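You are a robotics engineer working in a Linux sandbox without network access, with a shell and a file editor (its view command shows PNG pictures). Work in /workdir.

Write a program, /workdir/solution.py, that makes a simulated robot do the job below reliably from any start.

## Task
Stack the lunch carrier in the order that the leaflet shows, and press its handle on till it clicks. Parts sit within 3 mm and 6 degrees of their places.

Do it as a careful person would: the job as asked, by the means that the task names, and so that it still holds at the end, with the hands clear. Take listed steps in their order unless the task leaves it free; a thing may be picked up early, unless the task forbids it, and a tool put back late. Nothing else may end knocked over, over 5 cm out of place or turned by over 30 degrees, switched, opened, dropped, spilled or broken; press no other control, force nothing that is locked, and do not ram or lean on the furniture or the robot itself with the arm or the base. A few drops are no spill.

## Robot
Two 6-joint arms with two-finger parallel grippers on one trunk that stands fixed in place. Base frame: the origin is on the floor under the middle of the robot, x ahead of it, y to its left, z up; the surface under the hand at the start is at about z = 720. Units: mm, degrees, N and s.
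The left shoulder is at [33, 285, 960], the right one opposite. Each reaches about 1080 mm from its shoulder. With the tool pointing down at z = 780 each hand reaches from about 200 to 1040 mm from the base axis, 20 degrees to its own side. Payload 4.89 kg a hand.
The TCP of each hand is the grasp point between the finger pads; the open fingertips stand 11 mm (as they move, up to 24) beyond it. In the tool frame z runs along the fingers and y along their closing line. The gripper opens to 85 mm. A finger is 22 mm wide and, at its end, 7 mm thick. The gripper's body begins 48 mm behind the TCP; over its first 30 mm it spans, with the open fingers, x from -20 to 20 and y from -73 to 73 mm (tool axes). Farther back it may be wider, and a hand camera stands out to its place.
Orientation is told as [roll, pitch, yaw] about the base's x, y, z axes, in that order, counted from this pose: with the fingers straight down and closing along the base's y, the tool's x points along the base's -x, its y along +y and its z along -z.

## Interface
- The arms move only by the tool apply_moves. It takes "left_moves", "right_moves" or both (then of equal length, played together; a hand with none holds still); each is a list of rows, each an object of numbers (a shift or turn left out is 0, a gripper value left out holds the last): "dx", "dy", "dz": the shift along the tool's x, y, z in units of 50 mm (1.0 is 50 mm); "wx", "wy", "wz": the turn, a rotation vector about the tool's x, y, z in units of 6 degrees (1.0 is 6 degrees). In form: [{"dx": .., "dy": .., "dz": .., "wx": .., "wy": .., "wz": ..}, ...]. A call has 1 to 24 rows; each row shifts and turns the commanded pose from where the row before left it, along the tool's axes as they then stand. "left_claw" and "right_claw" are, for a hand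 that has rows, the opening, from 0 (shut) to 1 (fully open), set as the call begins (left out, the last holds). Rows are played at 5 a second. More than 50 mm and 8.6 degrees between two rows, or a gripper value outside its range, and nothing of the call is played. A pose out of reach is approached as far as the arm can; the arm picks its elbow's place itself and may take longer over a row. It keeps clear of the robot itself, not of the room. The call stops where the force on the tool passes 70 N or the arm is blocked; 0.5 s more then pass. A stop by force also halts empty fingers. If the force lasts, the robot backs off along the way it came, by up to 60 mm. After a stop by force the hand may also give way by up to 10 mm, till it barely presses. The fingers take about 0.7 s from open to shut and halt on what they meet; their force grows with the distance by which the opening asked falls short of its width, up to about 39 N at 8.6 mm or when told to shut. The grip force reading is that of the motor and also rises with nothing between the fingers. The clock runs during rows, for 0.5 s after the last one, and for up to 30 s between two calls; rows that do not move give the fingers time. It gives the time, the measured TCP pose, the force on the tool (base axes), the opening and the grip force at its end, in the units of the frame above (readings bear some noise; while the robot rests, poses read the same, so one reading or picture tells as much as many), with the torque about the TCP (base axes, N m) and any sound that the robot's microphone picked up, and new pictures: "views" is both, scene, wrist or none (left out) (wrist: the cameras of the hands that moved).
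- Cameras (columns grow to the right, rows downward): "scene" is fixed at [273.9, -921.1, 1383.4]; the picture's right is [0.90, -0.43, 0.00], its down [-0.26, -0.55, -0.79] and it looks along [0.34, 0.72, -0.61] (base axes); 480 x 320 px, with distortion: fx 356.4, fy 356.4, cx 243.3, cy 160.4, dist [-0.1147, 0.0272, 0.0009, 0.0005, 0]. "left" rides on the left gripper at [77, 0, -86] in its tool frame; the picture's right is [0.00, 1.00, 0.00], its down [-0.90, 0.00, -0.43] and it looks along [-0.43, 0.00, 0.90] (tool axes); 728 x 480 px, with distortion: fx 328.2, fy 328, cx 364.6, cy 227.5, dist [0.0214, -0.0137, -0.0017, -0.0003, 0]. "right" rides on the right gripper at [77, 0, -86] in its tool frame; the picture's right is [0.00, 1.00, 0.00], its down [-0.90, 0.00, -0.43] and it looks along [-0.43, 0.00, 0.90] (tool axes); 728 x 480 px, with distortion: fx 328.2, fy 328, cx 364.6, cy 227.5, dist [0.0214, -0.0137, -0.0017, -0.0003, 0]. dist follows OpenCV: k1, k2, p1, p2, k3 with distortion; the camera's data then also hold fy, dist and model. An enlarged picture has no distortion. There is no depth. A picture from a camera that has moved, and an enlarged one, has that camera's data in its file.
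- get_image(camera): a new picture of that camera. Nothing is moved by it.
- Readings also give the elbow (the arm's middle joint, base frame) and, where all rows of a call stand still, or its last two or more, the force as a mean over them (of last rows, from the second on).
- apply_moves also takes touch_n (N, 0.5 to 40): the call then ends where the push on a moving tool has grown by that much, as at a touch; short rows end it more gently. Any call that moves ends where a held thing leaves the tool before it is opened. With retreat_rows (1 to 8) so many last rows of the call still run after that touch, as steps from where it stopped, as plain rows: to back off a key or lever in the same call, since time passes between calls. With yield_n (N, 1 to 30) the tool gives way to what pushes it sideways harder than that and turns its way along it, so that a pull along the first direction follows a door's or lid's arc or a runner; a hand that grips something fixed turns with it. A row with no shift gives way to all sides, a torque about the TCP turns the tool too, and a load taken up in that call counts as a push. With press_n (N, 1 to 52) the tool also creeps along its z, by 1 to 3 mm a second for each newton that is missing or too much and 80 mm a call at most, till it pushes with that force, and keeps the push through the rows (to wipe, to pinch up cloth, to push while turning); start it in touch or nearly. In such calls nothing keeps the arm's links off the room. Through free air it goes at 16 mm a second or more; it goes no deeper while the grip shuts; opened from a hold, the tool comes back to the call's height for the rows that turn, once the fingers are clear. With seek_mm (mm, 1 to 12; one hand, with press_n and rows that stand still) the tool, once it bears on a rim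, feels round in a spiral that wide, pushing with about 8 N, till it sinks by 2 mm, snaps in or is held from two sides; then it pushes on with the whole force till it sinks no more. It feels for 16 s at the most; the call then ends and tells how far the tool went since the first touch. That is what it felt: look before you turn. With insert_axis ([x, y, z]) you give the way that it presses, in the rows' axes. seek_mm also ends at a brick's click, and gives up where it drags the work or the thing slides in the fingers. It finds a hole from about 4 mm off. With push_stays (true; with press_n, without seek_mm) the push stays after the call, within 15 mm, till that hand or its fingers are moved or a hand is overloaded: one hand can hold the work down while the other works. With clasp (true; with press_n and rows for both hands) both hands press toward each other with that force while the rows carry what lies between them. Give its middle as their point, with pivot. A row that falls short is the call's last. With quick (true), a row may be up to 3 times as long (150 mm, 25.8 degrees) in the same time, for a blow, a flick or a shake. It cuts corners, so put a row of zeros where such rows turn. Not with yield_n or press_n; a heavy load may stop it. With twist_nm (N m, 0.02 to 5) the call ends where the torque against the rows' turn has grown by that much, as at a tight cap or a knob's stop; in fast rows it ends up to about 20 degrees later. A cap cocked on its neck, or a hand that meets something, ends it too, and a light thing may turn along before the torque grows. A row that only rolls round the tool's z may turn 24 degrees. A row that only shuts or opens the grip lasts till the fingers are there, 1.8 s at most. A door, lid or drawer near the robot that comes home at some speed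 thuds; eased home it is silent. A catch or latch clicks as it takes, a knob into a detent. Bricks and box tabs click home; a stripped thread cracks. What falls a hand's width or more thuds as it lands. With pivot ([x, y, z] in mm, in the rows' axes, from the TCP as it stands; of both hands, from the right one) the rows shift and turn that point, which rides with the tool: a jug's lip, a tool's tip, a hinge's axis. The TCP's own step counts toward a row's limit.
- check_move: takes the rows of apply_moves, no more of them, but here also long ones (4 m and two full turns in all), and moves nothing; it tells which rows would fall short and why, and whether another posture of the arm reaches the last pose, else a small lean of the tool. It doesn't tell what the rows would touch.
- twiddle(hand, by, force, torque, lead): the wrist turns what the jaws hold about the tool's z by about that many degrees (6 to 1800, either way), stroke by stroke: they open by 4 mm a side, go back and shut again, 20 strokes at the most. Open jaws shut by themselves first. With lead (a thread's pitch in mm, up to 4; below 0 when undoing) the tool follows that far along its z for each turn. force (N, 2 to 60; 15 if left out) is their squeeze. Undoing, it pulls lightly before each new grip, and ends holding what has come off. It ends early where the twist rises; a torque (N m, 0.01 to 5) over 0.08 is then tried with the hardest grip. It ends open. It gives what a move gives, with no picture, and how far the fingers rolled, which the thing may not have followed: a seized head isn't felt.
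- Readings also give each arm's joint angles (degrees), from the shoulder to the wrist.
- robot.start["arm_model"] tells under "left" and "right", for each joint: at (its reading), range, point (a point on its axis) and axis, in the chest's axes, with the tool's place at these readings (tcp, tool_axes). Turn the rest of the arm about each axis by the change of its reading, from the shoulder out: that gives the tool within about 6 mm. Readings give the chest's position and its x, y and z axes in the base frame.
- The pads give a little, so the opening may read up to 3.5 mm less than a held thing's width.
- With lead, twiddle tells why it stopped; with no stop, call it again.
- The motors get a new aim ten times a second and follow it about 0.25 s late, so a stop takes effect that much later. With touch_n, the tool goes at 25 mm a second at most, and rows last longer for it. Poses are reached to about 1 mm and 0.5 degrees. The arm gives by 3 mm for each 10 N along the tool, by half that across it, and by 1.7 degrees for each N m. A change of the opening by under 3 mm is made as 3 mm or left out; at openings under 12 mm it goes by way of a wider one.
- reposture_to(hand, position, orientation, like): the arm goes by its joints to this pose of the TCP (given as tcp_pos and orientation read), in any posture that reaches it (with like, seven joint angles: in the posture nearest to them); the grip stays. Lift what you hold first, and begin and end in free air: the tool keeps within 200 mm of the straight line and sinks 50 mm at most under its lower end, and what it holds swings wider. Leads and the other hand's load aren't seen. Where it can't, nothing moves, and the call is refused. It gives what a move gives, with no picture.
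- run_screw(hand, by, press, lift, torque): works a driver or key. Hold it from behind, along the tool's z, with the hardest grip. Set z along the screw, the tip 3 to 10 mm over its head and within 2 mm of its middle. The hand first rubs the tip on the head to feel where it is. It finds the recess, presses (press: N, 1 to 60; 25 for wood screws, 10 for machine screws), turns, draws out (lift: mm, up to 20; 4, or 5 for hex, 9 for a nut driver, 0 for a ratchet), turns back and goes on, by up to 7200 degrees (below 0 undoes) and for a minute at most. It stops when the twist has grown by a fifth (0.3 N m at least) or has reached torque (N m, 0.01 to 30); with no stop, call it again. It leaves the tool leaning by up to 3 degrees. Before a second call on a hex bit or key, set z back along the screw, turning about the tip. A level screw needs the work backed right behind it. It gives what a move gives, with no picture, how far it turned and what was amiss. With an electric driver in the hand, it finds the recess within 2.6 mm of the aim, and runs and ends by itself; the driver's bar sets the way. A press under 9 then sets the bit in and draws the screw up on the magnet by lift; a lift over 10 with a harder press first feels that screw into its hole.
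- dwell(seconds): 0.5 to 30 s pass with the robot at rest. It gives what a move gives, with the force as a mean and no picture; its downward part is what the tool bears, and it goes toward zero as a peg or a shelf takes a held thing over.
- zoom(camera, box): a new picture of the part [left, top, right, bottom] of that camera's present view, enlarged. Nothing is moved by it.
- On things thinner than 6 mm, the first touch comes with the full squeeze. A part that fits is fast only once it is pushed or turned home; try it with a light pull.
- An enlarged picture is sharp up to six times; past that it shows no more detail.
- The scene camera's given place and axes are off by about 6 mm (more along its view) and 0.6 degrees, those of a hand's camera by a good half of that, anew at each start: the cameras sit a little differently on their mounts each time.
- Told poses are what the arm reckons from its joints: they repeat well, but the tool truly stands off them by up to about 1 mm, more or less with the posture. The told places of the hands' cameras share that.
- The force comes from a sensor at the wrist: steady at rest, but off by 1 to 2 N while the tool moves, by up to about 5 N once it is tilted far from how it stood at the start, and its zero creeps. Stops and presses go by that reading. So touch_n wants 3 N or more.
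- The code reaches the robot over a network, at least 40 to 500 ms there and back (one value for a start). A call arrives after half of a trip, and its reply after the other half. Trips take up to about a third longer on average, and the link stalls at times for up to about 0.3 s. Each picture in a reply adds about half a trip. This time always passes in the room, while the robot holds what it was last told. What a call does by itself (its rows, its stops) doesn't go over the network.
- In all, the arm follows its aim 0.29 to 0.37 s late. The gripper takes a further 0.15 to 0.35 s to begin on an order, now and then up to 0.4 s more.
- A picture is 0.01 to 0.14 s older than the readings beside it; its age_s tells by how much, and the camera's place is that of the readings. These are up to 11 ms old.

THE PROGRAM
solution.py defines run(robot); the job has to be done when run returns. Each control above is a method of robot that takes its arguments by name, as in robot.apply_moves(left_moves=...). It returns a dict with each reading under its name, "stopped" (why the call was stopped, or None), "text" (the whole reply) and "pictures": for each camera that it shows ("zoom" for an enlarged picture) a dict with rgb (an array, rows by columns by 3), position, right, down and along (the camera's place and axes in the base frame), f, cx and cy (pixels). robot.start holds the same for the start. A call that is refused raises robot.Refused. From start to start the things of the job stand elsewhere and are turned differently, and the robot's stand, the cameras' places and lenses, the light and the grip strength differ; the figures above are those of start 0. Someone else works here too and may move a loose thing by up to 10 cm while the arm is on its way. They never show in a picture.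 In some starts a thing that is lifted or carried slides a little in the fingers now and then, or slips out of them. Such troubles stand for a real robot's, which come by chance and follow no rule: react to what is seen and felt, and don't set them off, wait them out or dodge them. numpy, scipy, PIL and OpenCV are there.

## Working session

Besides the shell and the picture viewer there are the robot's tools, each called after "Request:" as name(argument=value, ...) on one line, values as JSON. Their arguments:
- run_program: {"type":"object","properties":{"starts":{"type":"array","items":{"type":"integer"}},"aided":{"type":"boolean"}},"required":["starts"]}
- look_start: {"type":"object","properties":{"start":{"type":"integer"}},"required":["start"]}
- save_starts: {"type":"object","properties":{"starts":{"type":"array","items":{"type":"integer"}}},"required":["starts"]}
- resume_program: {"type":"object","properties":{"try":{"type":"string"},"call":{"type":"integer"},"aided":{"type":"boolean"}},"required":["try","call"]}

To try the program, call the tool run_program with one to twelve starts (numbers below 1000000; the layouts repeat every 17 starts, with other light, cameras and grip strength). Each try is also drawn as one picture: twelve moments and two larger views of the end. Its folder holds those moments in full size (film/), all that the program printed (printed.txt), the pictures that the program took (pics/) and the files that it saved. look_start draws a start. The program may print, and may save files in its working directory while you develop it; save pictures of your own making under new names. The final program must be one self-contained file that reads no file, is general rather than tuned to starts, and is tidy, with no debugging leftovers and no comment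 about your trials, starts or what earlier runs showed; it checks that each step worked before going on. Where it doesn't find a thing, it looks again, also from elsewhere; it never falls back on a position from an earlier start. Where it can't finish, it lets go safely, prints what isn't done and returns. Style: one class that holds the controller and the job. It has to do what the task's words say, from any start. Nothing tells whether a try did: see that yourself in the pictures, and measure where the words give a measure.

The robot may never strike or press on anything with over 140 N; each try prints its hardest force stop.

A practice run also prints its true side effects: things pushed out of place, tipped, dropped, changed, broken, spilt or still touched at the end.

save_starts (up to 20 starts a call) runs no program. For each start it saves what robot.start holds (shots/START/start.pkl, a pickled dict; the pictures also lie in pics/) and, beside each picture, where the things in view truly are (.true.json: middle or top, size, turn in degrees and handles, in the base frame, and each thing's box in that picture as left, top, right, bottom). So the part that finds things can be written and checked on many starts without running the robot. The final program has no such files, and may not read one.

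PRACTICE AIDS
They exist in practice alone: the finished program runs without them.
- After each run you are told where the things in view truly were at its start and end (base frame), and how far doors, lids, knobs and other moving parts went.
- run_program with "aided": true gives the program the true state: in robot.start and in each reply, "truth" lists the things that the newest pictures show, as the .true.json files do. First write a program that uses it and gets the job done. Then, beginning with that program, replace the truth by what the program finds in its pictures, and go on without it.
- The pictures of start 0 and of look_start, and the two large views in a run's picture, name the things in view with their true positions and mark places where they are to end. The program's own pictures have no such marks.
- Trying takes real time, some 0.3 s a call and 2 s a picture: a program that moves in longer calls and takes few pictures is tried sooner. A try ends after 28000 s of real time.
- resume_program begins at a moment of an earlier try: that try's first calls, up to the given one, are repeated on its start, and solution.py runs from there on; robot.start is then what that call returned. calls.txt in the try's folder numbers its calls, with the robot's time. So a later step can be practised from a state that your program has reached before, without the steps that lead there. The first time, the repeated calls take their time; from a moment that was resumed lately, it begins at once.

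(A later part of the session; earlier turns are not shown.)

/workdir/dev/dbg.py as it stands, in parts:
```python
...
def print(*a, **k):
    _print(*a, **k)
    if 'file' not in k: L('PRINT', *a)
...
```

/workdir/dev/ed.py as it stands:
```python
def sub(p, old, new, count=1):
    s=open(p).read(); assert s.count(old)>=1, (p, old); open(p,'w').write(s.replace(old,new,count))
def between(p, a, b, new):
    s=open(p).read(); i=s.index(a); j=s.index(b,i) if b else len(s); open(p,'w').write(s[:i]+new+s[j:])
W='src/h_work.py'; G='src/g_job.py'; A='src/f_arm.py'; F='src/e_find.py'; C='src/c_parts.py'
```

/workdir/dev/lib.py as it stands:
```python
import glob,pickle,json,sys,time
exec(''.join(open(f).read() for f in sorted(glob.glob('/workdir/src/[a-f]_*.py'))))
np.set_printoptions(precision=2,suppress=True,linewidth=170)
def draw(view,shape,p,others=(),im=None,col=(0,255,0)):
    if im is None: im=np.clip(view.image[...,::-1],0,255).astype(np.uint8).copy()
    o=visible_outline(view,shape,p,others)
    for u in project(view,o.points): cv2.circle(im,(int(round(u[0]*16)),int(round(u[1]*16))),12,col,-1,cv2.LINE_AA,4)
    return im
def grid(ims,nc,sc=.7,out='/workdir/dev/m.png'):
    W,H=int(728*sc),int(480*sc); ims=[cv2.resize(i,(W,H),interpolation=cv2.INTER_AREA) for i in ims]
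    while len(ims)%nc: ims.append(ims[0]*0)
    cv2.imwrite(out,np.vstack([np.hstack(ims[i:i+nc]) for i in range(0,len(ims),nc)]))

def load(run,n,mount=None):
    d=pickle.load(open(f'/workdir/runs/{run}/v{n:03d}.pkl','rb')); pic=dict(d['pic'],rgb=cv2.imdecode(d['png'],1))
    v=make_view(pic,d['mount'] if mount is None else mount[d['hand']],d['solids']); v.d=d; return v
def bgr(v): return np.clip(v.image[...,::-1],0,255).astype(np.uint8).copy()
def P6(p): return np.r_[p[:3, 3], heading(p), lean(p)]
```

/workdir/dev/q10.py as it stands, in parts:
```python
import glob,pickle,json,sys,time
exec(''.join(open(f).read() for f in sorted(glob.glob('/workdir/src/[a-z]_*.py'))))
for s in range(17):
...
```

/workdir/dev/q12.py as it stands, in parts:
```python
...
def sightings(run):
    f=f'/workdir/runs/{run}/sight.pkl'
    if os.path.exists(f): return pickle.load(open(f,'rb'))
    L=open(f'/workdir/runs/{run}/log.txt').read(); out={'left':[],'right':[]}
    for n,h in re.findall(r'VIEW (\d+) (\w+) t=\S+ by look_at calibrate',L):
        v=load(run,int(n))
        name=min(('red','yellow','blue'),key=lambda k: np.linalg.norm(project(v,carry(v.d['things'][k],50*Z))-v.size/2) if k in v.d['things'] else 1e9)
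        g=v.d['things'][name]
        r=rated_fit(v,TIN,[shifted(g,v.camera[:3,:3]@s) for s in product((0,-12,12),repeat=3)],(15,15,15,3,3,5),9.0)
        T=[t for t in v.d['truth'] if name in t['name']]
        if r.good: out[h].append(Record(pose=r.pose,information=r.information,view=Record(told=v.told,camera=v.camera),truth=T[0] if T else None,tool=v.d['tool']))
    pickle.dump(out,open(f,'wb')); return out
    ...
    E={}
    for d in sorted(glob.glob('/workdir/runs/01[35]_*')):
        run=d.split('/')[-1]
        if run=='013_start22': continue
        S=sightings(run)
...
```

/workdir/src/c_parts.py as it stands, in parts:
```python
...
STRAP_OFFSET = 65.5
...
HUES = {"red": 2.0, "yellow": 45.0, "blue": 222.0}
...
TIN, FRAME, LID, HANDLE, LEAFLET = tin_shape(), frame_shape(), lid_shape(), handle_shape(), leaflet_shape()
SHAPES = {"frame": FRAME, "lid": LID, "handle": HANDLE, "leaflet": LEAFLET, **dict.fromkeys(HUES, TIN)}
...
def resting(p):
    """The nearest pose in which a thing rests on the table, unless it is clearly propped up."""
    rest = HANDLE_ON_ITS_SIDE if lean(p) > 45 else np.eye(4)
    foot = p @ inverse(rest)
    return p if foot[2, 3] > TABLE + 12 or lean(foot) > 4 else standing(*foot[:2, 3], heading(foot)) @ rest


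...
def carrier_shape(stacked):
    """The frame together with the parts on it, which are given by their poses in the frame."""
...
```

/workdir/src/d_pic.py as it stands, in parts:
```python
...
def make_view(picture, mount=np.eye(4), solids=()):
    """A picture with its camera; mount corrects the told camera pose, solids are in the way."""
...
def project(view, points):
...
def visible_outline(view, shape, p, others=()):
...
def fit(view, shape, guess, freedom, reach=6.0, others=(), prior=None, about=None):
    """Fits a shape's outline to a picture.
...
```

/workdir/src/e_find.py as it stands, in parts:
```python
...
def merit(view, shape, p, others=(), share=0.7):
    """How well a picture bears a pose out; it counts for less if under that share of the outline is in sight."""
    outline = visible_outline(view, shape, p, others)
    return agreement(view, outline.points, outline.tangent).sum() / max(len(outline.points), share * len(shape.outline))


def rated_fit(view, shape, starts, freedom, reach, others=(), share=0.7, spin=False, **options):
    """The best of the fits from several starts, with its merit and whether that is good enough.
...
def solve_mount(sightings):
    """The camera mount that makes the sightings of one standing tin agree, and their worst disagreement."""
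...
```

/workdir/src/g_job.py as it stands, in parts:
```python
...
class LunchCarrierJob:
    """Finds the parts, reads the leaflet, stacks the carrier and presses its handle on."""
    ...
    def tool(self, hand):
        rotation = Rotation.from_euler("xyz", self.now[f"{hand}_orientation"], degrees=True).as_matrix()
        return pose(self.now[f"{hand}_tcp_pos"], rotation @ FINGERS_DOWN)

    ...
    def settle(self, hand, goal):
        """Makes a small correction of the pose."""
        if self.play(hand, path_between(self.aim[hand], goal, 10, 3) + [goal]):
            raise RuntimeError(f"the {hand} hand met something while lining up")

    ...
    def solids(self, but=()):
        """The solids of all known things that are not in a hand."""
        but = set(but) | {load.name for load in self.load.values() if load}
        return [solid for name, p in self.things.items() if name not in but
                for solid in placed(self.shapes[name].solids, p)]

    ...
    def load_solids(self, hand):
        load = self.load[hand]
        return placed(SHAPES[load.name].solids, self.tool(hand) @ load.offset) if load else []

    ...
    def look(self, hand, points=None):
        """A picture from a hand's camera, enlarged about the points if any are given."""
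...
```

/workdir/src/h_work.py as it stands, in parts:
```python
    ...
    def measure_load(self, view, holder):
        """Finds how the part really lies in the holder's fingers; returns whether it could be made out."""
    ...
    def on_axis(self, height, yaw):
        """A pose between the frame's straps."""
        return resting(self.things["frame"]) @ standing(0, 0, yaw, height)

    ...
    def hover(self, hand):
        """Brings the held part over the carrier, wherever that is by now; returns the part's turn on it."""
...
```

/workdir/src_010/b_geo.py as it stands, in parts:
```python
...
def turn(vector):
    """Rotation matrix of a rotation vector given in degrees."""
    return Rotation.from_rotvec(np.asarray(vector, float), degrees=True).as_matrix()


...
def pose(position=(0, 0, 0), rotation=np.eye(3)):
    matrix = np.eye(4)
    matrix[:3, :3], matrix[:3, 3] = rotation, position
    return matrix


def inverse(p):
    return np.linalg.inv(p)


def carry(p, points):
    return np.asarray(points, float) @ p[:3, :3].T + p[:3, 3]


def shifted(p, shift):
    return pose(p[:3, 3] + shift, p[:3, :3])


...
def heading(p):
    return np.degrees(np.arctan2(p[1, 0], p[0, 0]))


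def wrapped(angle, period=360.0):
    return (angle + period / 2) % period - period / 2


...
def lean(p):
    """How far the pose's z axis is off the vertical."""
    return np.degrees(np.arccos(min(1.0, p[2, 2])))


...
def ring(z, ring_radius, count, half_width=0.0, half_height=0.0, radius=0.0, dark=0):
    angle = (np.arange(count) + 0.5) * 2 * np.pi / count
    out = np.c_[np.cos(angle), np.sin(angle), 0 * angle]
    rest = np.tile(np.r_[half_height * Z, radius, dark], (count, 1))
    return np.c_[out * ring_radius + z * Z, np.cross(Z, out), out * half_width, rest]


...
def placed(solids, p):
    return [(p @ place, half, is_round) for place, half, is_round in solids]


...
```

```bash
cd /workdir && cp -r src src_015 && cat > dev/p1.py <<'E'
exec(open('/workdir/dev/ed.py').read())
between(W,'''    def line_up(self''','''    def hover(self''','''    def measure_carrier(self, view):
        """Finds the carrier's exact place under the held part; returns the merit of the fit."""
        carrier, frame, others = self.shapes["frame"], resting(self.things["frame"]), self.solids(["frame"])
        starts = [shifted(frame, step) for step in (0 * X, 3 * X, -3 * X, 3 * Y, -3 * Y)]
        result = rated_fit(view, carrier, starts, (3, 3, 0.7, 0.02, 0.02, 0.7), 6.0, others, 0.15, prior=frame)
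        if result.merit > 0.3:
            # The parts have some play on the straps, so the straps have the last word.
            others += placed(carrier.solids[len(FRAME.solids):], result.pose)
            self.things["frame"] = fit(view, FRAME, result.pose, (1.5, 0.02, 0.02, 0.02, 0.02, 0.02), 3.5, others,
                                       about=result.pose).pose
        return result.merit

    def line_up(self, hand, yaw, height, shift=0.0):
        """Holds the part exactly between the straps, going by a picture of both; returns the carrier's merit."""
        load, view = self.load[hand], self.look(hand)
        if not self.measure_load(view, hand):
            raise RuntimeError(f"the {load.name} cannot be made out in the {hand} hand")
        view.solids = view.of_load.solids + self.load_solids(hand)
        carrier_merit = self.measure_carrier(view)
        self.settle(hand, self.on_axis(height, yaw) @ pose(shift * X) @ inverse(load.offset))
        return carrier_merit

''')
E
python3 dev/p1.py
cat > dev/q14.py <<'E'
# replay of the line-up perception against the truth; usage: q14.py 'old=>new' ...
import glob,pickle,json,sys,time,re,os
from multiprocessing import Pool
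src=''.join(open(f).read() for f in sorted(glob.glob('/workdir/src/[a-z]_*.py')))
for a in sys.argv[1:]:
    if '=>' in a:
        o,n=a.split('=>'); assert o in src,o; src=src.replace(o,n)
exec(src); np.set_printoptions(precision=2,suppress=True,linewidth=170)
def load(run,n,mount=None):
    d=pickle.load(open(f'/workdir/runs/{run}/v{n:03d}.pkl','rb')); pic=dict(d['pic'],rgb=cv2.imdecode(d['png'],1))
    v=make_view(pic,d['mount'] if mount is None else mount[d['hand']],d['solids']); v.d=d; return v
def one(run):
    L=open(f'/workdir/runs/{run}/log.txt').read(); S={'left':[],'right':[]}; out=[]
    for n,h in re.findall(r'VIEW (\d+) (\w+) t=\S+ by look_at calibrate',L):
        if h!='right': continue
        v=load(run,int(n))
        name=min(('red','yellow','blue'),key=lambda k: np.linalg.norm(project(v,carry(v.d['things'][k],50*Z))-v.size/2) if k in v.d['things'] else 1e9)
        r=rated_fit(v,TIN,[shifted(v.d['things'][name],v.camera[:3,:3]@s) for s in product((0,-12,12),repeat=3)],(15,15,15,3,3,5),9.0)
        if r.good: S[h].append(r)
    M={'right':solve_mount(S['right'])[0]}
    prev=None
    for n,who in re.findall(r'VIEW (\d+) right t=\S+ by line_up (\w+)',L):
        v=load(run,int(n),M); d=v.d; name,off=d['load']['right']; tool=d['tool']
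        J=LunchCarrierJob.__new__(LunchCarrierJob); J.things=dict(d['things']); J.shapes=dict(SHAPES,frame=carrier_shape(d['stacked'])); J.tool=lambda h:tool
        if who=='put_on' and prev: off,J.things['frame']=prev
        J.load={'left':None,'right':Record(name=name,offset=off)}
        v.hand,v.tool='right',tool; v.of_load=Record(**vars(v))
        ok=J.measure_load(v,'right'); v.solids=v.of_load.solids+J.load_solids('right'); m=J.measure_carrier(v)
        prev=J.load['right'].offset,J.things['frame']
        T={t['name'].split()[0 if 'tin' in t['name'] else -1]:t for t in d['truth']}
        if who!='put_on' or name not in T or 'frame' not in T: continue
        p=tool@J.load['right'].offset; f=J.things['frame']; R=tool[:3,:3]
        eh=(carry(p,{'lid':16,'handle':25}.get(name,27.4)*Z)-T[name]['centre'])@R; ef=(f[:3,3]+99*Z-T['frame']['centre'])@R
        out.append((run,int(n),'tin' if name in HUES else name,np.r_[eh,ef[:2],eh[:2]-ef[:2],0 if name=='lid' else wrapped(heading(p)-T[name]['yaw']-heading(f)+T['frame']['yaw'],180),lean(p)-T[name]['tilt'],ok,m]))
    return out
runs=[d.split('/')[-1] for d in sorted(glob.glob('/workdir/runs/01[35]_*')) if '013_start22' not in d]
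res=sum(Pool(2).map(one,runs),[])
print('      load xyz, frame xy, rel xy, yaw, lean, ok, merit')
for k in ('tin','lid','handle'):
    a=np.array([r[3] for r in res if r[2]==k]); print(k,len(a),'mean',a.mean(0),'\n        std',a.std(0),'rms rel',np.sqrt((a[:,5:7]**2).mean(0)))
if '-v' in sys.argv:
    for r in res:
        if r[2]=='handle': print(r[0],r[1],r[3])
E
time python3 dev/q14.py
SC=('STRAP_OFFSET = 65.5=>STRAP_OFFSET = 65.8' 'TIN_WALL = 53.6=>TIN_WALL = 53.87' 'np.array([65.6, 0, 41.0])=>np.array([65.9, 0, 41.0])' 'np.array([65.5, 0, 9.0])=>np.array([STRAP_OFFSET, 0, 9.0])' 'ring(6.95, 52.7=>ring(6.95, 52.85' 'x[9] / 0.7=>x[9] / 0.15')
python3 dev/q14.py "${SC[@]}"
```

```text
      load xyz, frame xy, rel xy, yaw, lean, ok, merit
tin 62 mean [-0.66 -0.44  2.29 -0.24 -0.66 -0.42  0.22  0.07 -0.43  1.    0.73] 
        std [0.89 0.96 0.43 0.93 1.28 0.55 0.77 0.52 0.48 0.   0.08] rms rel [0.69 0.8 ]
lid 22 mean [-0.72 -0.56  1.68 -0.73 -0.75  0.01  0.19  0.   -0.12  1.    0.7 ] 
        std [0.77 1.09 0.52 0.82 1.05 0.35 0.62 0.   0.79 0.   0.05] rms rel [0.35 0.64]
handle 37 mean [-1.1  -0.51  2.43 -0.36 -0.66 -0.75  0.15 -0.1  -0.12  1.    0.82] 
        std [0.84 1.18 1.01 0.83 1.52 0.67 1.09 0.51 1.13 0.   0.05] rms rel [1.01 1.1 ]
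      load xyz, frame xy, rel xy, yaw, lean, ok, merit
tin 62 mean [-0.6  -0.28  0.57 -0.24 -0.53 -0.36  0.25  0.02 -0.42  1.    0.72] 
        std [0.88 0.95 0.35 0.92 1.28 0.55 0.77 0.46 0.48 0.   0.08] rms rel [0.66 0.81]
lid 22 mean [-0.51 -0.4  -0.19 -0.72 -0.53  0.21  0.12  0.   -0.01  1.    0.71] 
        std [0.76 1.02 0.44 0.84 1.19 0.42 0.57 0.   0.96 0.   0.05] rms rel [0.47 0.59]
handle 37 mean [-1.07 -0.31  0.99 -0.38 -0.65 -0.69  0.34 -0.04 -0.11  1.    0.83] 
        std [0.87 1.16 1.36 0.82 1.77 0.59 0.97 0.66 1.07 0.   0.04] rms rel [0.91 1.03]
real	2m21.412s
user	4m27.570s
sys	0m1.864s
```

```bash
cd /workdir && cat > dev/p1.py <<'E'
exec(open('/workdir/dev/ed.py').read())
sub(C,'STRAP_OFFSET = 65.5','STRAP_OFFSET = 65.8'); sub(C,'TIN_WALL = 53.6','TIN_WALL = 53.85')
sub(C,'np.array([65.6, 0, 41.0])','np.array([STRAP_OFFSET, 0, 41.0])'); sub(C,'np.array([65.5, 0, 9.0])','np.array([STRAP_OFFSET, 0, 9.0])')
sub(C,'ring(6.95, 52.7','ring(6.95, 52.85'); sub(F,'x[9] / 0.7','x[9] / 0.15')
E
python3 dev/p1.py; sed -i 's/for k in (.tin.,.lid.,.handle.):/for k in (("handle",) if "-h" in sys.argv else ("tin","lid","handle")):/; s/^        if who==.put_on. and prev/        if "-h" in sys.argv and name!="handle": continue\n&/' dev/q14.py
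python3 dev/q14.py -v '(1.5, 0.02, 0.02, 0.02, 0.02, 0.02)=>(1.5, 1.5, 0.02, 0.02, 0.02, 0.02)'; python3 dev/q14.py -h '(1.5, 0.02, 0.02, 0.02, 0.02, 0.02)=>(1.5, 1.5, 0.02, 0.02, 0.02, 0.7)'
```

```text
      load xyz, frame xy, rel xy, yaw, lean, ok, merit
tin 62 mean [-0.59 -0.28  0.65 -0.24 -0.57 -0.35  0.29  0.02 -0.43  1.    0.72] 
        std [0.88 0.97 0.35 0.92 1.33 0.57 0.91 0.46 0.48 0.   0.08] rms rel [0.67 0.96]
lid 22 mean [-0.55 -0.42 -0.04 -0.69 -0.54  0.14  0.13  0.   -0.02  1.    0.71] 
        std [0.77 1.02 0.42 0.87 1.15 0.4  0.59 0.   0.96 0.   0.05] rms rel [0.42 0.6 ]
handle 37 mean [-1.14 -0.32  1.26 -0.36 -0.43 -0.78  0.11 -0.01 -0.06  1.    0.83] 
        std [0.91 1.18 1.38 0.83 1.43 0.59 0.92 0.65 1.11 0.   0.03] rms rel [0.98 0.92]
013_start14 72 [ 0.36 -0.57  0.14  0.58 -1.17 -0.21  0.59  0.31  0.54  1.    0.85]
013_start17 54 [-0.77 -1.2   1.83  0.45 -1.92 -1.23  0.72  0.43 -1.59  1.    0.83]
013_start18 57 [-2.91 -0.86  2.45 -1.59 -1.39 -1.33  0.53 -0.63 -0.95  1.    0.86]
013_start18 58 [-2.85 -0.78  2.93 -1.52 -1.37 -1.33  0.59 -0.98 -0.2   1.    0.86]
013_start19 69 [-2.81  0.73  0.14 -2.2  -0.02 -0.61  0.76 -0.35  0.25  1.    0.85]
013_start20 66 [-0.89 -2.94  1.84 -0.17 -2.49 -0.72 -0.45  0.29  1.63  1.    0.8 ]
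013_start20 67 [-1.14 -2.67  1.75 -0.17 -2.22 -0.97 -0.45  0.45 -0.05  1.    0.79]
013_start20 68 [-1.46 -2.8   1.51  0.02 -2.42 -1.48 -0.39  0.39 -1.83  1.    0.78]
013_start20 69 [-1.37 -2.8   4.28 -0.06 -2.93 -1.31  0.13  0.55 -0.66  1.    0.73]
013_start20 70 [-0.89 -2.71  1.22 -0.15 -2.33 -0.74 -0.38  0.73 -0.74  1.    0.81]
013_start21 97 [ 0.46 -0.47 -0.31  0.52 -0.2  -0.06 -0.27  0.1   1.    1.    0.84]
013_start23 115 [-2.42  1.17  3.8  -0.91  0.21 -1.51  0.95  0.1  -1.66  1.    0.84]
013_start23 116 [-1.57  0.8   2.9  -0.53 -0.35 -1.04  1.15 -0.64 -1.84  1.    0.8 ]
013_start9 88 [-1.5  -0.24  0.56 -0.58 -0.62 -0.91  0.38 -0.07  0.44  1.    0.8 ]
015_start25 64 [-1.38  0.56  1.64 -0.54  0.53 -0.83  0.03 -0.47 -0.63  1.    0.86]
015_start26 57 [-2.43 -0.07  1.92 -1.42 -1.   -1.02  0.93 -0.17  0.65  1.    0.8 ]
015_start26 58 [-1.07 -0.22  0.06 -1.72 -0.79  0.65  0.57 -0.16 -0.57  1.    0.81]
015_start27 73 [ 0.49  0.02 -0.84  0.7   0.09 -0.21 -0.06  0.15 -0.53  1.    0.89]
015_start28 83 [-1.92  0.45  1.83 -1.04  0.55 -0.88 -0.1  -0.14  0.87  1.    0.83]
015_start28 84 [-1.63 -0.5  -1.35 -0.87  0.74 -0.77 -1.24 -0.27 -2.93  1.    0.82]
015_start28 85 [-1.71  0.74  1.64 -0.92  0.88 -0.79 -0.14 -0.21  1.51  1.    0.81]
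015_start28 86 [-2.29  0.92  2.01 -0.86  1.07 -1.43 -0.15  0.38  0.66  1.    0.79]
015_start28 87 [-2.13 -0.15 -1.02 -0.64  0.91 -1.5  -1.06 -0.38  2.98  1.    0.8 ]
015_start28 88 [-0.82 -0.11 -0.18 -0.87  0.39  0.05 -0.5  -0.34 -0.83  1.    0.78]
015_start28 96 [-0.44 -0.55  1.51 -0.17 -1.21 -0.27  0.66  0.39  0.63  1.    0.84]
015_start28 97 [-0.83 -0.73  0.87 -0.33 -0.99 -0.5   0.26  0.39  0.88  1.    0.85]
015_start28 98 [-1.16 -0.97  1.14 -0.45 -0.94 -0.71 -0.04  0.44  0.68  1.    0.85]
015_start28 99 [-0.43 -0.9   1.2  -0.57 -1.95  0.14  1.05  0.42  0.71  1.    0.85]
015_start30 91 [-0.95  0.8  -0.29 -1.37  4.38  0.42 -3.58 -1.19 -0.52  1.    0.86]
015_start31 57 [-1.6   1.1   4.59 -0.16  2.69 -1.44 -1.59  0.32  0.85  1.    0.86]
015_start32 62 [-0.47 -0.06  1.3   0.57 -0.9  -1.04  0.84 -0.88 -0.32  1.    0.88]
015_start33 66 [-0.38  1.3   1.47  1.13  0.27 -1.51  1.03 -0.44 -0.35  1.    0.81]
015_start33 67 [-0.27  1.23  1.16  1.1  -0.03 -1.38  1.26 -0.43 -0.31  1.    0.8 ]
015_start33 68 [-0.44  0.69  1.6   1.22  0.03 -1.66  0.66 -0.14 -0.12  1.    0.81]
015_start34 59 [ 0.28  0.04 -0.22  0.46  0.13 -0.17 -0.1   1.56  0.84  1.    0.85]
015_start35 62 [-0.19  0.09  2.05  0.6  -0.24 -0.78  0.33 -1.66  0.18  1.    0.88]
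015_start36 89 [-0.78  0.01 -0.56 -0.83 -1.14  0.04  1.15  1.68 -0.75  1.    0.86]
      load xyz, frame xy, rel xy, yaw, lean, ok, merit
handle 37 mean [-1.14 -0.32  1.26 -0.41 -0.41 -0.74  0.09 -0.04 -0.06  1.    0.83] 
        std [0.91 1.18 1.38 0.83 1.6  0.56 0.89 0.49 1.11 0.   0.03] rms rel [0.93 0.89]
```

```bash
cd /workdir && cat > dev/q15.py <<'E'
exec(open('/workdir/dev/lib.py').read())
ims=[]
for run,n in (('015_start28',86),('015_start33',67),('015_start25',64),('013_start18',57)):
    v=load(run,n); d=v.d; tool=d['tool']; off=d['load']['right'][1]; pinch=tool@pose(11*Z)
    starts=[pinch @ pose([a, 0, o], turn([r, s, 0])) @ pose(-11 * Z) @ off for a,s,r,o in product((0, -6, 6), (0, -8, 8), (0, -6, 6), (0, 7))]
    b=rated_fit(v,HANDLE,starts,(6, 0.7, 6, 3, 6, 0.5),6.0,prior=starts[0],about=pinch)
    im=cv2.resize(np.clip(bgr(v).astype(float)**.8*2.6,0,255).astype(np.uint8),None,fx=2.5,fy=2.5,interpolation=cv2.INTER_CUBIC)
    o=visible_outline(v,HANDLE,b.pose)
    for u in (project(v,o.points)+.5)*2.5-.5: cv2.circle(im,(int(round(u[0]*16)),int(round(u[1]*16))),18,(0,255,0),-1,cv2.LINE_AA,4)
    ims.append(im[:1100,700:1130])
cv2.imwrite('/workdir/dev/m.png',np.hstack(ims))
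E
python3 dev/q15.py
```

```text
(no output)
```

View /workdir/dev/m.png

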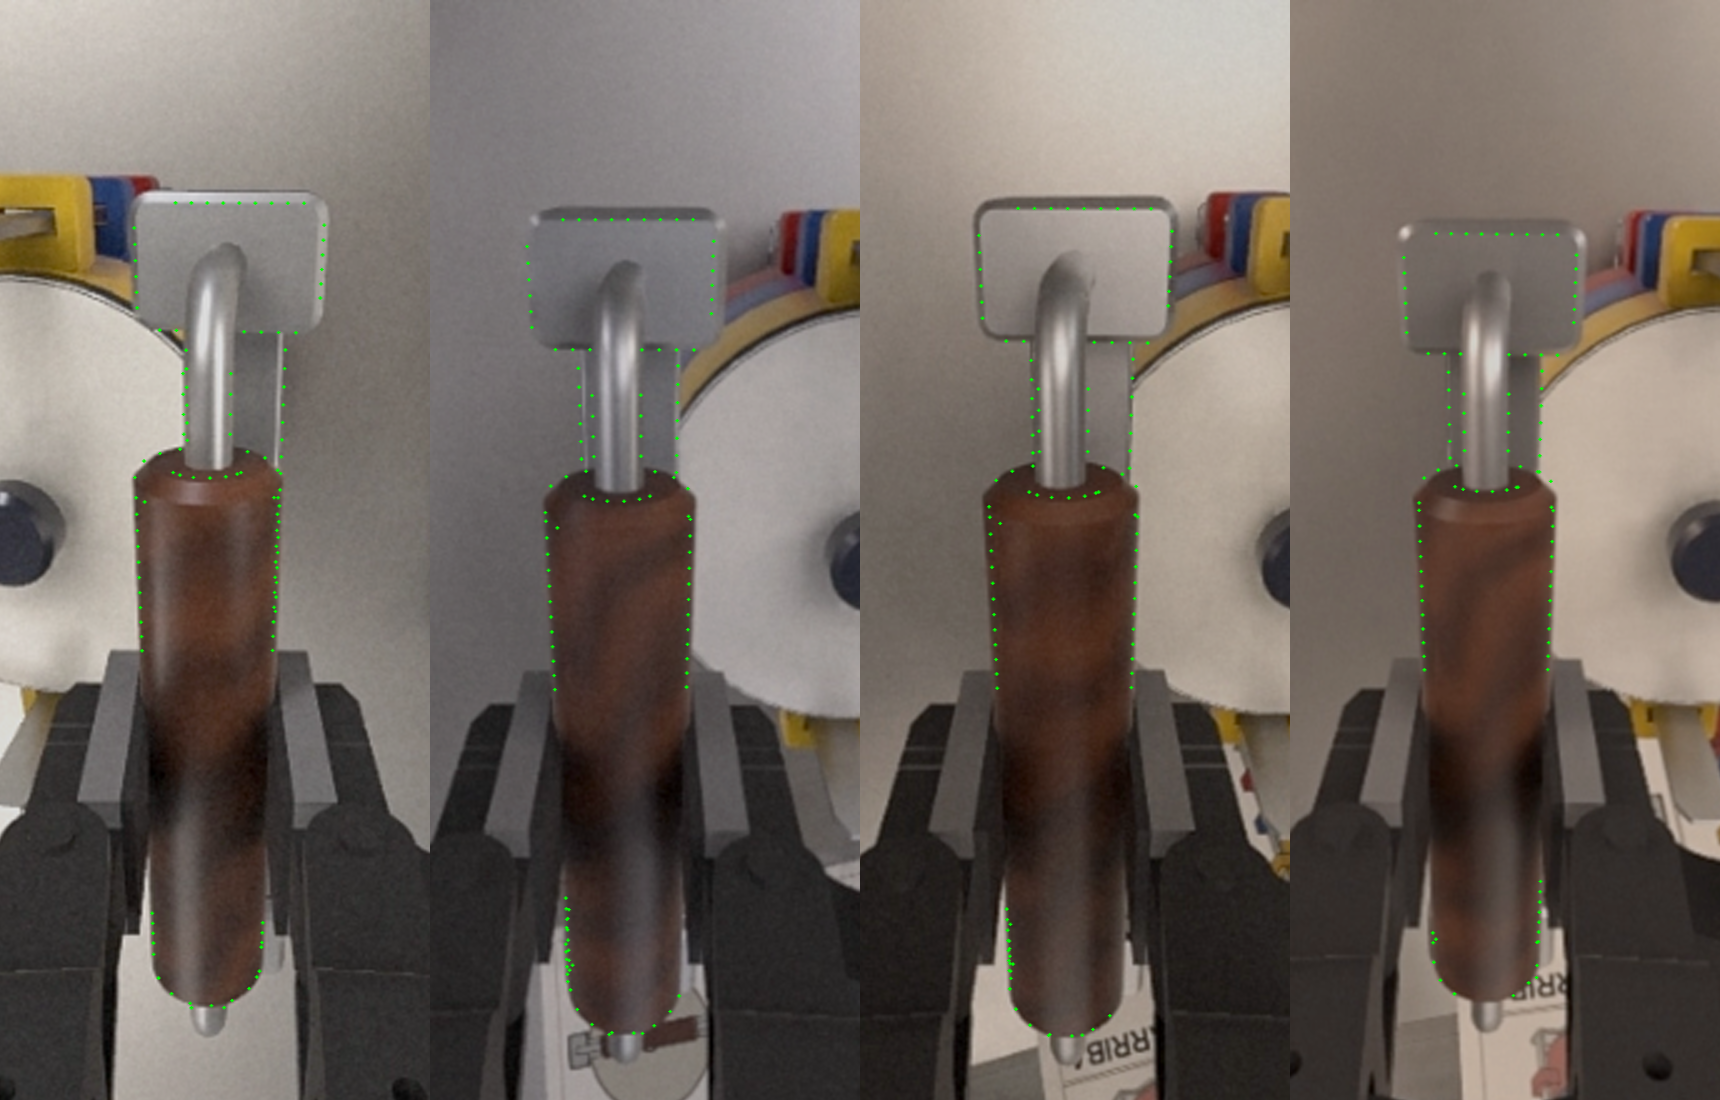

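```bash
cd /workdir && ls src dev && wc -l src/*.py && cat src/a_head.py src/b_geo.py src/c_parts.py
```

```text
dev:
base.py
build.sh
cal.py
cal2.py
cal3.py
dbg.py
e1.py
e2.py
e3.py
ed.py
f1.py
lf.py
lg.sh
lib.py
ln.sh
m.png
m2.png
mont.py
p1.py
prof.py
q1.py
q10.py
q11.py
q12.py
q13.py
q14.py
q15.py
q2.py
q3.py
q4.py
q5.py
q6.py
q7.py
q8.py
q9.py
scenes0.png
scenes1.png
shapes.py
stats.py
t1.py
t2.py
truths.py
vis.py
x1.py
x2.py

src:
a_head.py
b_geo.py
c_parts.py
d_pic.py
e_find.py
f_arm.py
g_job.py
h_work.py
   15 src/a_head.py
  157 src/b_geo.py
  134 src/c_parts.py
  112 src/d_pic.py
  213 src/e_find.py
   94 src/f_arm.py
  384 src/g_job.py
  435 src/h_work.py
 1544 total
"""Stacks the lunch carrier in the order of its leaflet and presses the handle on.

Lengths are in mm, angles in degrees, poses are 4x4 matrices in the base frame.
"""
from itertools import product
from types import SimpleNamespace as Record

import cv2
import numpy as np
from scipy.optimize import least_squares
from scipy.spatial.transform import Rotation

X, Y, Z = np.eye(3)
TABLE = 720.0

# ---------------------------------------------------------------- poses

def unit(v):
    return v / np.maximum(np.linalg.norm(v, axis=-1, keepdims=True), 1e-9)


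def turn(vector):
    """Rotation matrix of a rotation vector given in degrees."""
    return Rotation.from_rotvec(np.asarray(vector, float), degrees=True).as_matrix()


def turn_vector(matrix):
    return Rotation.from_matrix(matrix).as_rotvec(degrees=True)


def pose(position=(0, 0, 0), rotation=np.eye(3)):
    matrix = np.eye(4)
    matrix[:3, :3], matrix[:3, 3] = rotation, position
    return matrix


def inverse(p):
    return np.linalg.inv(p)


def carry(p, points):
    return np.asarray(points, float) @ p[:3, :3].T + p[:3, 3]


def shifted(p, shift):
    return pose(p[:3, 3] + shift, p[:3, :3])


def nudged(p, step):
    """The pose shifted by step[:3] and turned about its own origin by step[3:]."""
    return pose(p[:3, 3] + step[:3], turn(step[3:]) @ p[:3, :3])


def difference(p, q):
    """The step that nudges q onto p."""
    return np.r_[p[:3, 3] - q[:3, 3], turn_vector(p[:3, :3] @ q[:3, :3].T)]


def heading(p):
    return np.degrees(np.arctan2(p[1, 0], p[0, 0]))


def wrapped(angle, period=360.0):
    return (angle + period / 2) % period - period / 2


def standing(x, y, yaw=0.0, z=TABLE):
    return pose([x, y, z], turn(yaw * Z))


def lean(p):
    """How far the pose's z axis is off the vertical."""
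    return np.degrees(np.arccos(min(1.0, p[2, 2])))


HALF_TURN = pose(rotation=turn(180 * Z))


# ---------------------------------------------------------------- shapes
# A shape has outline samples and solids that hide what lies behind them.
# A sample is a row: point, tangent, two half sides of the cross-section,
# its corner radius, and a flag for bars darker than their surroundings.

def bar(start, end, count, side_a=(0, 0, 0), side_b=(0, 0, 0), radius=0.0, dark=0):
    start, end = np.array(start, float), np.array(end, float)
    points = start + np.outer((np.arange(count) + 0.5) / count, end - start)
    return np.c_[points, np.tile(np.r_[unit(end - start), side_a, side_b, radius, dark], (count, 1))]


def ring(z, ring_radius, count, half_width=0.0, half_height=0.0, radius=0.0, dark=0):
    angle = (np.arange(count) + 0.5) * 2 * np.pi / count
    out = np.c_[np.cos(angle), np.sin(angle), 0 * angle]
    rest = np.tile(np.r_[half_height * Z, radius, dark], (count, 1))
    return np.c_[out * ring_radius + z * Z, np.cross(Z, out), out * half_width, rest]


def box_outline(centre, half, radius, counts):
    rows = []
    for i in range(3):
        along = np.eye(3)[i] * (half[i] - 2 * radius)
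        sides = [np.eye(3)[j] * (half[j] - radius) for j in range(3) if j != i]
        if counts[i]:
            rows.append(bar(centre - along, centre + along, counts[i], *sides, radius))
    return np.vstack(rows)


def moved_outline(rows, p):
    vectors = rows[:, 3:12].reshape(-1, 3) @ p[:3, :3].T
    return np.c_[carry(p, rows[:, :3]), vectors.reshape(-1, 9), rows[:, 12:]]


def both_ends(rows):
    rows = np.vstack(rows)
    return np.vstack([rows, moved_outline(rows, HALF_TURN)])


def box(centre, half, rotation=np.eye(3)):
    return pose(centre, rotation), np.array(half, float), False


def cylinder(centre, radius, half_length, rotation=np.eye(3)):
    return pose(centre, rotation), np.array([radius, radius, half_length], float), True


def placed(solids, p):
    return [(p @ place, half, is_round) for place, half, is_round in solids]


def hidden(eye, points, solids):
    """Which points have one of the solids between them and the eye."""
    covered = np.zeros(len(points), bool)
    for place, half, is_round in solids:
        origin = (eye - place[:3, 3]) @ place[:3, :3]
        ray = (points - eye) @ place[:3, :3]
        ray[np.abs(ray) < 1e-9] = 1e-9
        low, high = (-half - origin) / ray, (half - origin) / ray
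        enter, leave = np.minimum(low, high).max(1), np.maximum(low, high).min(1)
        if is_round:
            a = (ray[:, :2] ** 2).sum(1)
            b = ray[:, :2] @ origin[:2]
            root = np.sqrt(np.maximum(b * b - a * (origin[:2] @ origin[:2] - half[0] ** 2), 0))
            enter, leave = np.maximum(enter, (-b - root) / a), np.minimum(leave, (-b + root) / a)
        covered |= np.maximum(enter, 0) < np.minimum(leave, 1)
    return covered


def distances(points, solids):
    """Each point's distance to the nearest of the solids."""
    nearest = np.full(len(points), 1e3)
    for place, half, is_round in solids:
        local = np.abs((points - place[:3, 3]) @ place[:3, :3])
        beyond = local - half
        if is_round:
            beyond = np.c_[np.hypot(local[:, 0], local[:, 1]) - half[0], beyond[:, 2]]
        distance = np.linalg.norm(np.maximum(beyond, 0), axis=1) + np.minimum(beyond.max(1), 0)
        nearest = np.minimum(nearest, distance)
    return nearest


def silhouette(shape, p, eye):
    """Outline points of a shape as seen from the eye, with tangents, outward normals and dark flags."""
    rows = np.vstack([shape.outline, shape.outline])
    side = np.repeat([1.0, -1.0], len(shape.outline))[:, None]
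    points = carry(p, rows[:, :3])
    tangent, a, b = (rows[:, i:i + 3] @ p[:3, :3].T for i in (3, 6, 9))
    across = np.cross(tangent, unit(points - eye))
    normal = side * unit(across)
    for half_side in (a, b):
        points = points + half_side * np.sign((half_side * normal).sum(1, keepdims=True))
    return points + rows[:, 12:13] * normal, tangent, normal, rows[:, 13], np.linalg.norm(across, axis=1) > 0.2


# ---------------------------------------------------------------- the things of the job
# Origins lie in the middle of the underside; x runs through the ears, straps or sockets.
# "coarse" and "marks" are sparse templates that find a thing's place and its turn.

STRAP_OFFSET = 65.8
STRAP_TOP = 198.0
BASE_TOP = 3.5
TIN_HEIGHT = 54.6
TIN_WALL = 53.85
EAR_BOTTOM = 34.4
NESTING = 5.6
GRIP_HEIGHT = 39.9
CROSSBAR_HEIGHT = 3.4
SOCKET_DEPTH = 14.0
HUES = {"red": 2.0, "yellow": 45.0, "blue": 222.0}


def tin_shape():
    centre, half = np.array([STRAP_OFFSET, 0, 41.0]), np.array([9.6, 13.4, 6.55])
    ear = [box_outline(centre, half, 0.9, (8, 12, 4))]
    for side in (1, -1):
        ear.append(bar([STRAP_OFFSET + 2.45 * side, -7, 47.75], [STRAP_OFFSET + 2.45 * side, 7, 47.75], 4))
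        ear.append(bar([STRAP_OFFSET - 1.5, 7.95 * side, 47.75], [STRAP_OFFSET + 1.5, 7.95 * side, 47.75], 2))
    marks = [bar([75, -11, 47], [75, 11, 47], 6), bar([59, 13.4, 47], [73, 13.4, 47], 4),
             bar([59, -13.4, 47], [73, -13.4, 47], 4)]
    return Record(outline=np.vstack([ring(53.7, TIN_WALL, 140, 1.6, 0.65, 0.2, dark=1), both_ends(ear)]),
                  solids=[cylinder([0, 0, 28.2], 55.1, 23.3), box(centre, half - 0.5),
                          box(centre * [-1, 1, 1], half - 0.5)],
                  coarse=np.vstack([ring(54, 55.3, 20), ring(54, 51.9, 19)]), marks=both_ends(marks), least_merit=0.6)


def frame_shape():
    x = STRAP_OFFSET
    end = [bar([53, 0, 1.2], [70, 0, 1.2], 7, 11.3 * Y, 1.2 * Z), bar([66, -10, 1.2], [66, 10, 1.2], 8, 5 * X, 1.2 * Z),
           bar([x, 0, 10], [x, 0, 189], 50, 1.45 * X, 6.9 * Y), bar([x, -2.8, 197], [x, 2.8, 197], 5, 0.65 * X, Z)]
    marks = [bar([x, -3, STRAP_TOP], [x, 3, STRAP_TOP], 1)]
    solids = [cylinder([0, 0, 1.2], 51.0, 1.7), box([0, 0, 1.2], [71, 11.3, 1.7])]
    for side in (1, -1):
        end.append(bar([x, 6.55 * side, 191.4], [x, 3.6 * side, 197.3], 4, 1.05 * X))
        marks.append(bar([x, 6.9 * side, 10], [x, 6.9 * side, 189], 14))
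        solids += [box([x * side, 0, 95.4], [1.45, 6.9, 95.4]), box([x * side, 0, 191], [0.65, 3.8, 6])]
    return Record(outline=np.vstack([ring(1.2, 51.0, 100, 0, 1.2), both_ends(end)]), solids=solids,
                  coarse=ring(2, 51.0, 36), marks=both_ends(marks), least_merit=0.48)


def lid_shape():
    return Record(outline=np.vstack([ring(6.95, 52.85, 120, 2.5, 0, 0.5), ring(25.4, 8.7, 40, 2, 4.4, 1, dark=1)]),
                  solids=[cylinder([0, 0, 6.95], 55.3, 1.5), cylinder([0, 0, 25.4], 11.2, 5.4)],
                  coarse=np.vstack([ring(7, 55.7, 28), ring(26, 12.3, 10)]), marks=None, least_merit=0.7)


def handle_shape():
    along_x = turn(90 * Y)
    centre, half = np.array([STRAP_OFFSET, 0, 9.0]), np.array([8.4, 13.2, 9.0])
    end = [box_outline(centre, half, 1.0, (6, 9, 6)),
           bar([47, 0, GRIP_HEIGHT], [57, 0, GRIP_HEIGHT], 4, radius=2.9),
           bar([STRAP_OFFSET, 0, 19], [STRAP_OFFSET, 0, 31], 5, radius=2.9),
           moved_outline(ring(42.3, 6.7, 16, 1, 0.5, 1.5, dark=1), pose(GRIP_HEIGHT * Z, along_x))]
    middle = [bar([-41, 0, GRIP_HEIGHT], [41, 0, GRIP_HEIGHT], 36, radius=9.2, dark=1),
              bar([-54, 0, CROSSBAR_HEIGHT], [54, 0, CROSSBAR_HEIGHT], 36, 8 * Y, 1.2 * Z)]
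    solids = [cylinder(GRIP_HEIGHT * Z, 9.0, 43.8, along_x), box(CROSSBAR_HEIGHT * Z, [58, 8, 1.2])]
    for side in (1, -1):
        solids += [box(centre * [side, 1, 1], half - 0.5), cylinder([STRAP_OFFSET * side, 0, 26], 2.7, 11),
                   cylinder([53 * side, 0, GRIP_HEIGHT], 2.7, 9, along_x)]
    coarse = both_ends([bar([-42, 9.8, 0], [42, 9.8, 0], 9), bar([44.3, -6, 0], [44.3, 6, 0], 3)])
    return Record(outline=np.vstack(middle + [both_ends(end)]), solids=solids, coarse=coarse, marks=None,
                  least_merit=0.48)


LEAFLET_FACE = pose(rotation=np.c_[-Y, turn(30 * Y) @ Z, turn(30 * Y) @ -X])


def leaflet_shape():
    """The origin is the middle of the bottom edge, and the board leans back towards +x."""
    border = [bar([-205, 3, 0], [205, 3, 0], 50), bar([-205, 303, 0], [205, 303, 0], 20),
              bar([210, 6, 0], [210, 300, 0], 25), bar([-210, 6, 0], [-210, 300, 0], 25)]
    grid = [bar([x, 12, 0], [x, 270, 0], 16, radius=0.8, dark=1) for x in (-101, 0, 101)]
    grid.append(bar([-200, 142, 0], [200, 142, 0], 25, radius=0.8, dark=1))
    outline = moved_outline(np.vstack(border + grid), LEAFLET_FACE)
    return Record(outline=outline, solids=placed([box([0, 152, -6], [208, 149, 3])], LEAFLET_FACE),
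                  coarse=outline[::3], marks=None, least_merit=0.48)


TIN, FRAME, LID, HANDLE, LEAFLET = tin_shape(), frame_shape(), lid_shape(), handle_shape(), leaflet_shape()
SHAPES = {"frame": FRAME, "lid": LID, "handle": HANDLE, "leaflet": LEAFLET, **dict.fromkeys(HUES, TIN)}
HANDLE_ON_ITS_SIDE = pose(9.3 * Z, turn(100 * X)) @ pose(-GRIP_HEIGHT * Z)


def resting(p):
    """The nearest pose in which a thing rests on the table, unless it is clearly propped up."""
    rest = HANDLE_ON_ITS_SIDE if lean(p) > 45 else np.eye(4)
    foot = p @ inverse(rest)
    return p if foot[2, 3] > TABLE + 12 or lean(foot) > 4 else standing(*foot[:2, 3], heading(foot)) @ rest


def sits_in(name, p, seat):
    """Whether a part's measured pose is that of its seat."""
    offset = inverse(seat) @ p
    high_edge = offset[2, 3] + TIN_WALL * np.radians(lean(p) - 1)
    aligned = name == "lid" or abs(wrapped(heading(offset), 180)) < 4
    return np.hypot(*offset[:2, 3]) < 4 and high_edge < 3 and aligned


def carrier_shape(stacked):
    """The frame together with the parts on it, which are given by their poses in the frame."""
    tins = [p for name, p in stacked.items() if name in HUES]
    if not tins:
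        return FRAME
    straps = FRAME.outline[FRAME.outline[:, 2] > tins[-1][2, 3] + TIN_HEIGHT]
    outline = [straps, moved_outline(TIN.outline, tins[-1])]
    outline += [moved_outline(SHAPES[name].outline, p) for name, p in stacked.items() if name not in HUES]
    top = "lid" if "lid" in stacked else list(stacked)[-1]
    solids = FRAME.solids + [solid for name, p in stacked.items() for solid in placed(SHAPES[name].solids, p)]
    return Record(outline=np.vstack(outline), solids=solids, coarse=moved_outline(SHAPES[top].coarse, stacked[top]),
                  marks=moved_outline(TIN.marks, tins[-1]), least_merit=0.5)


FINGERS_DOWN = np.diag([-1.0, 1.0, -1.0])


def fingertip(opening):
    """How far the fingertips stand beyond the TCP."""
    return float(np.interp(opening, [0, 25, 50, 70, 85], [24, 23.5, 20.5, 16, 11]))


def gripper_solids(opening):
    tip = fingertip(opening)
    solids = [box([0, 0, -84], [20, 75, 38])]
    for side in (1, -1):
        solids += [box([0, side * (opening / 2 + 7), tip - 25], [12.5, 8.5, 26]),
                   box([0, side * (opening / 2 + 17), tip - 57], [17, 18.5, 19])]
    return solids
```

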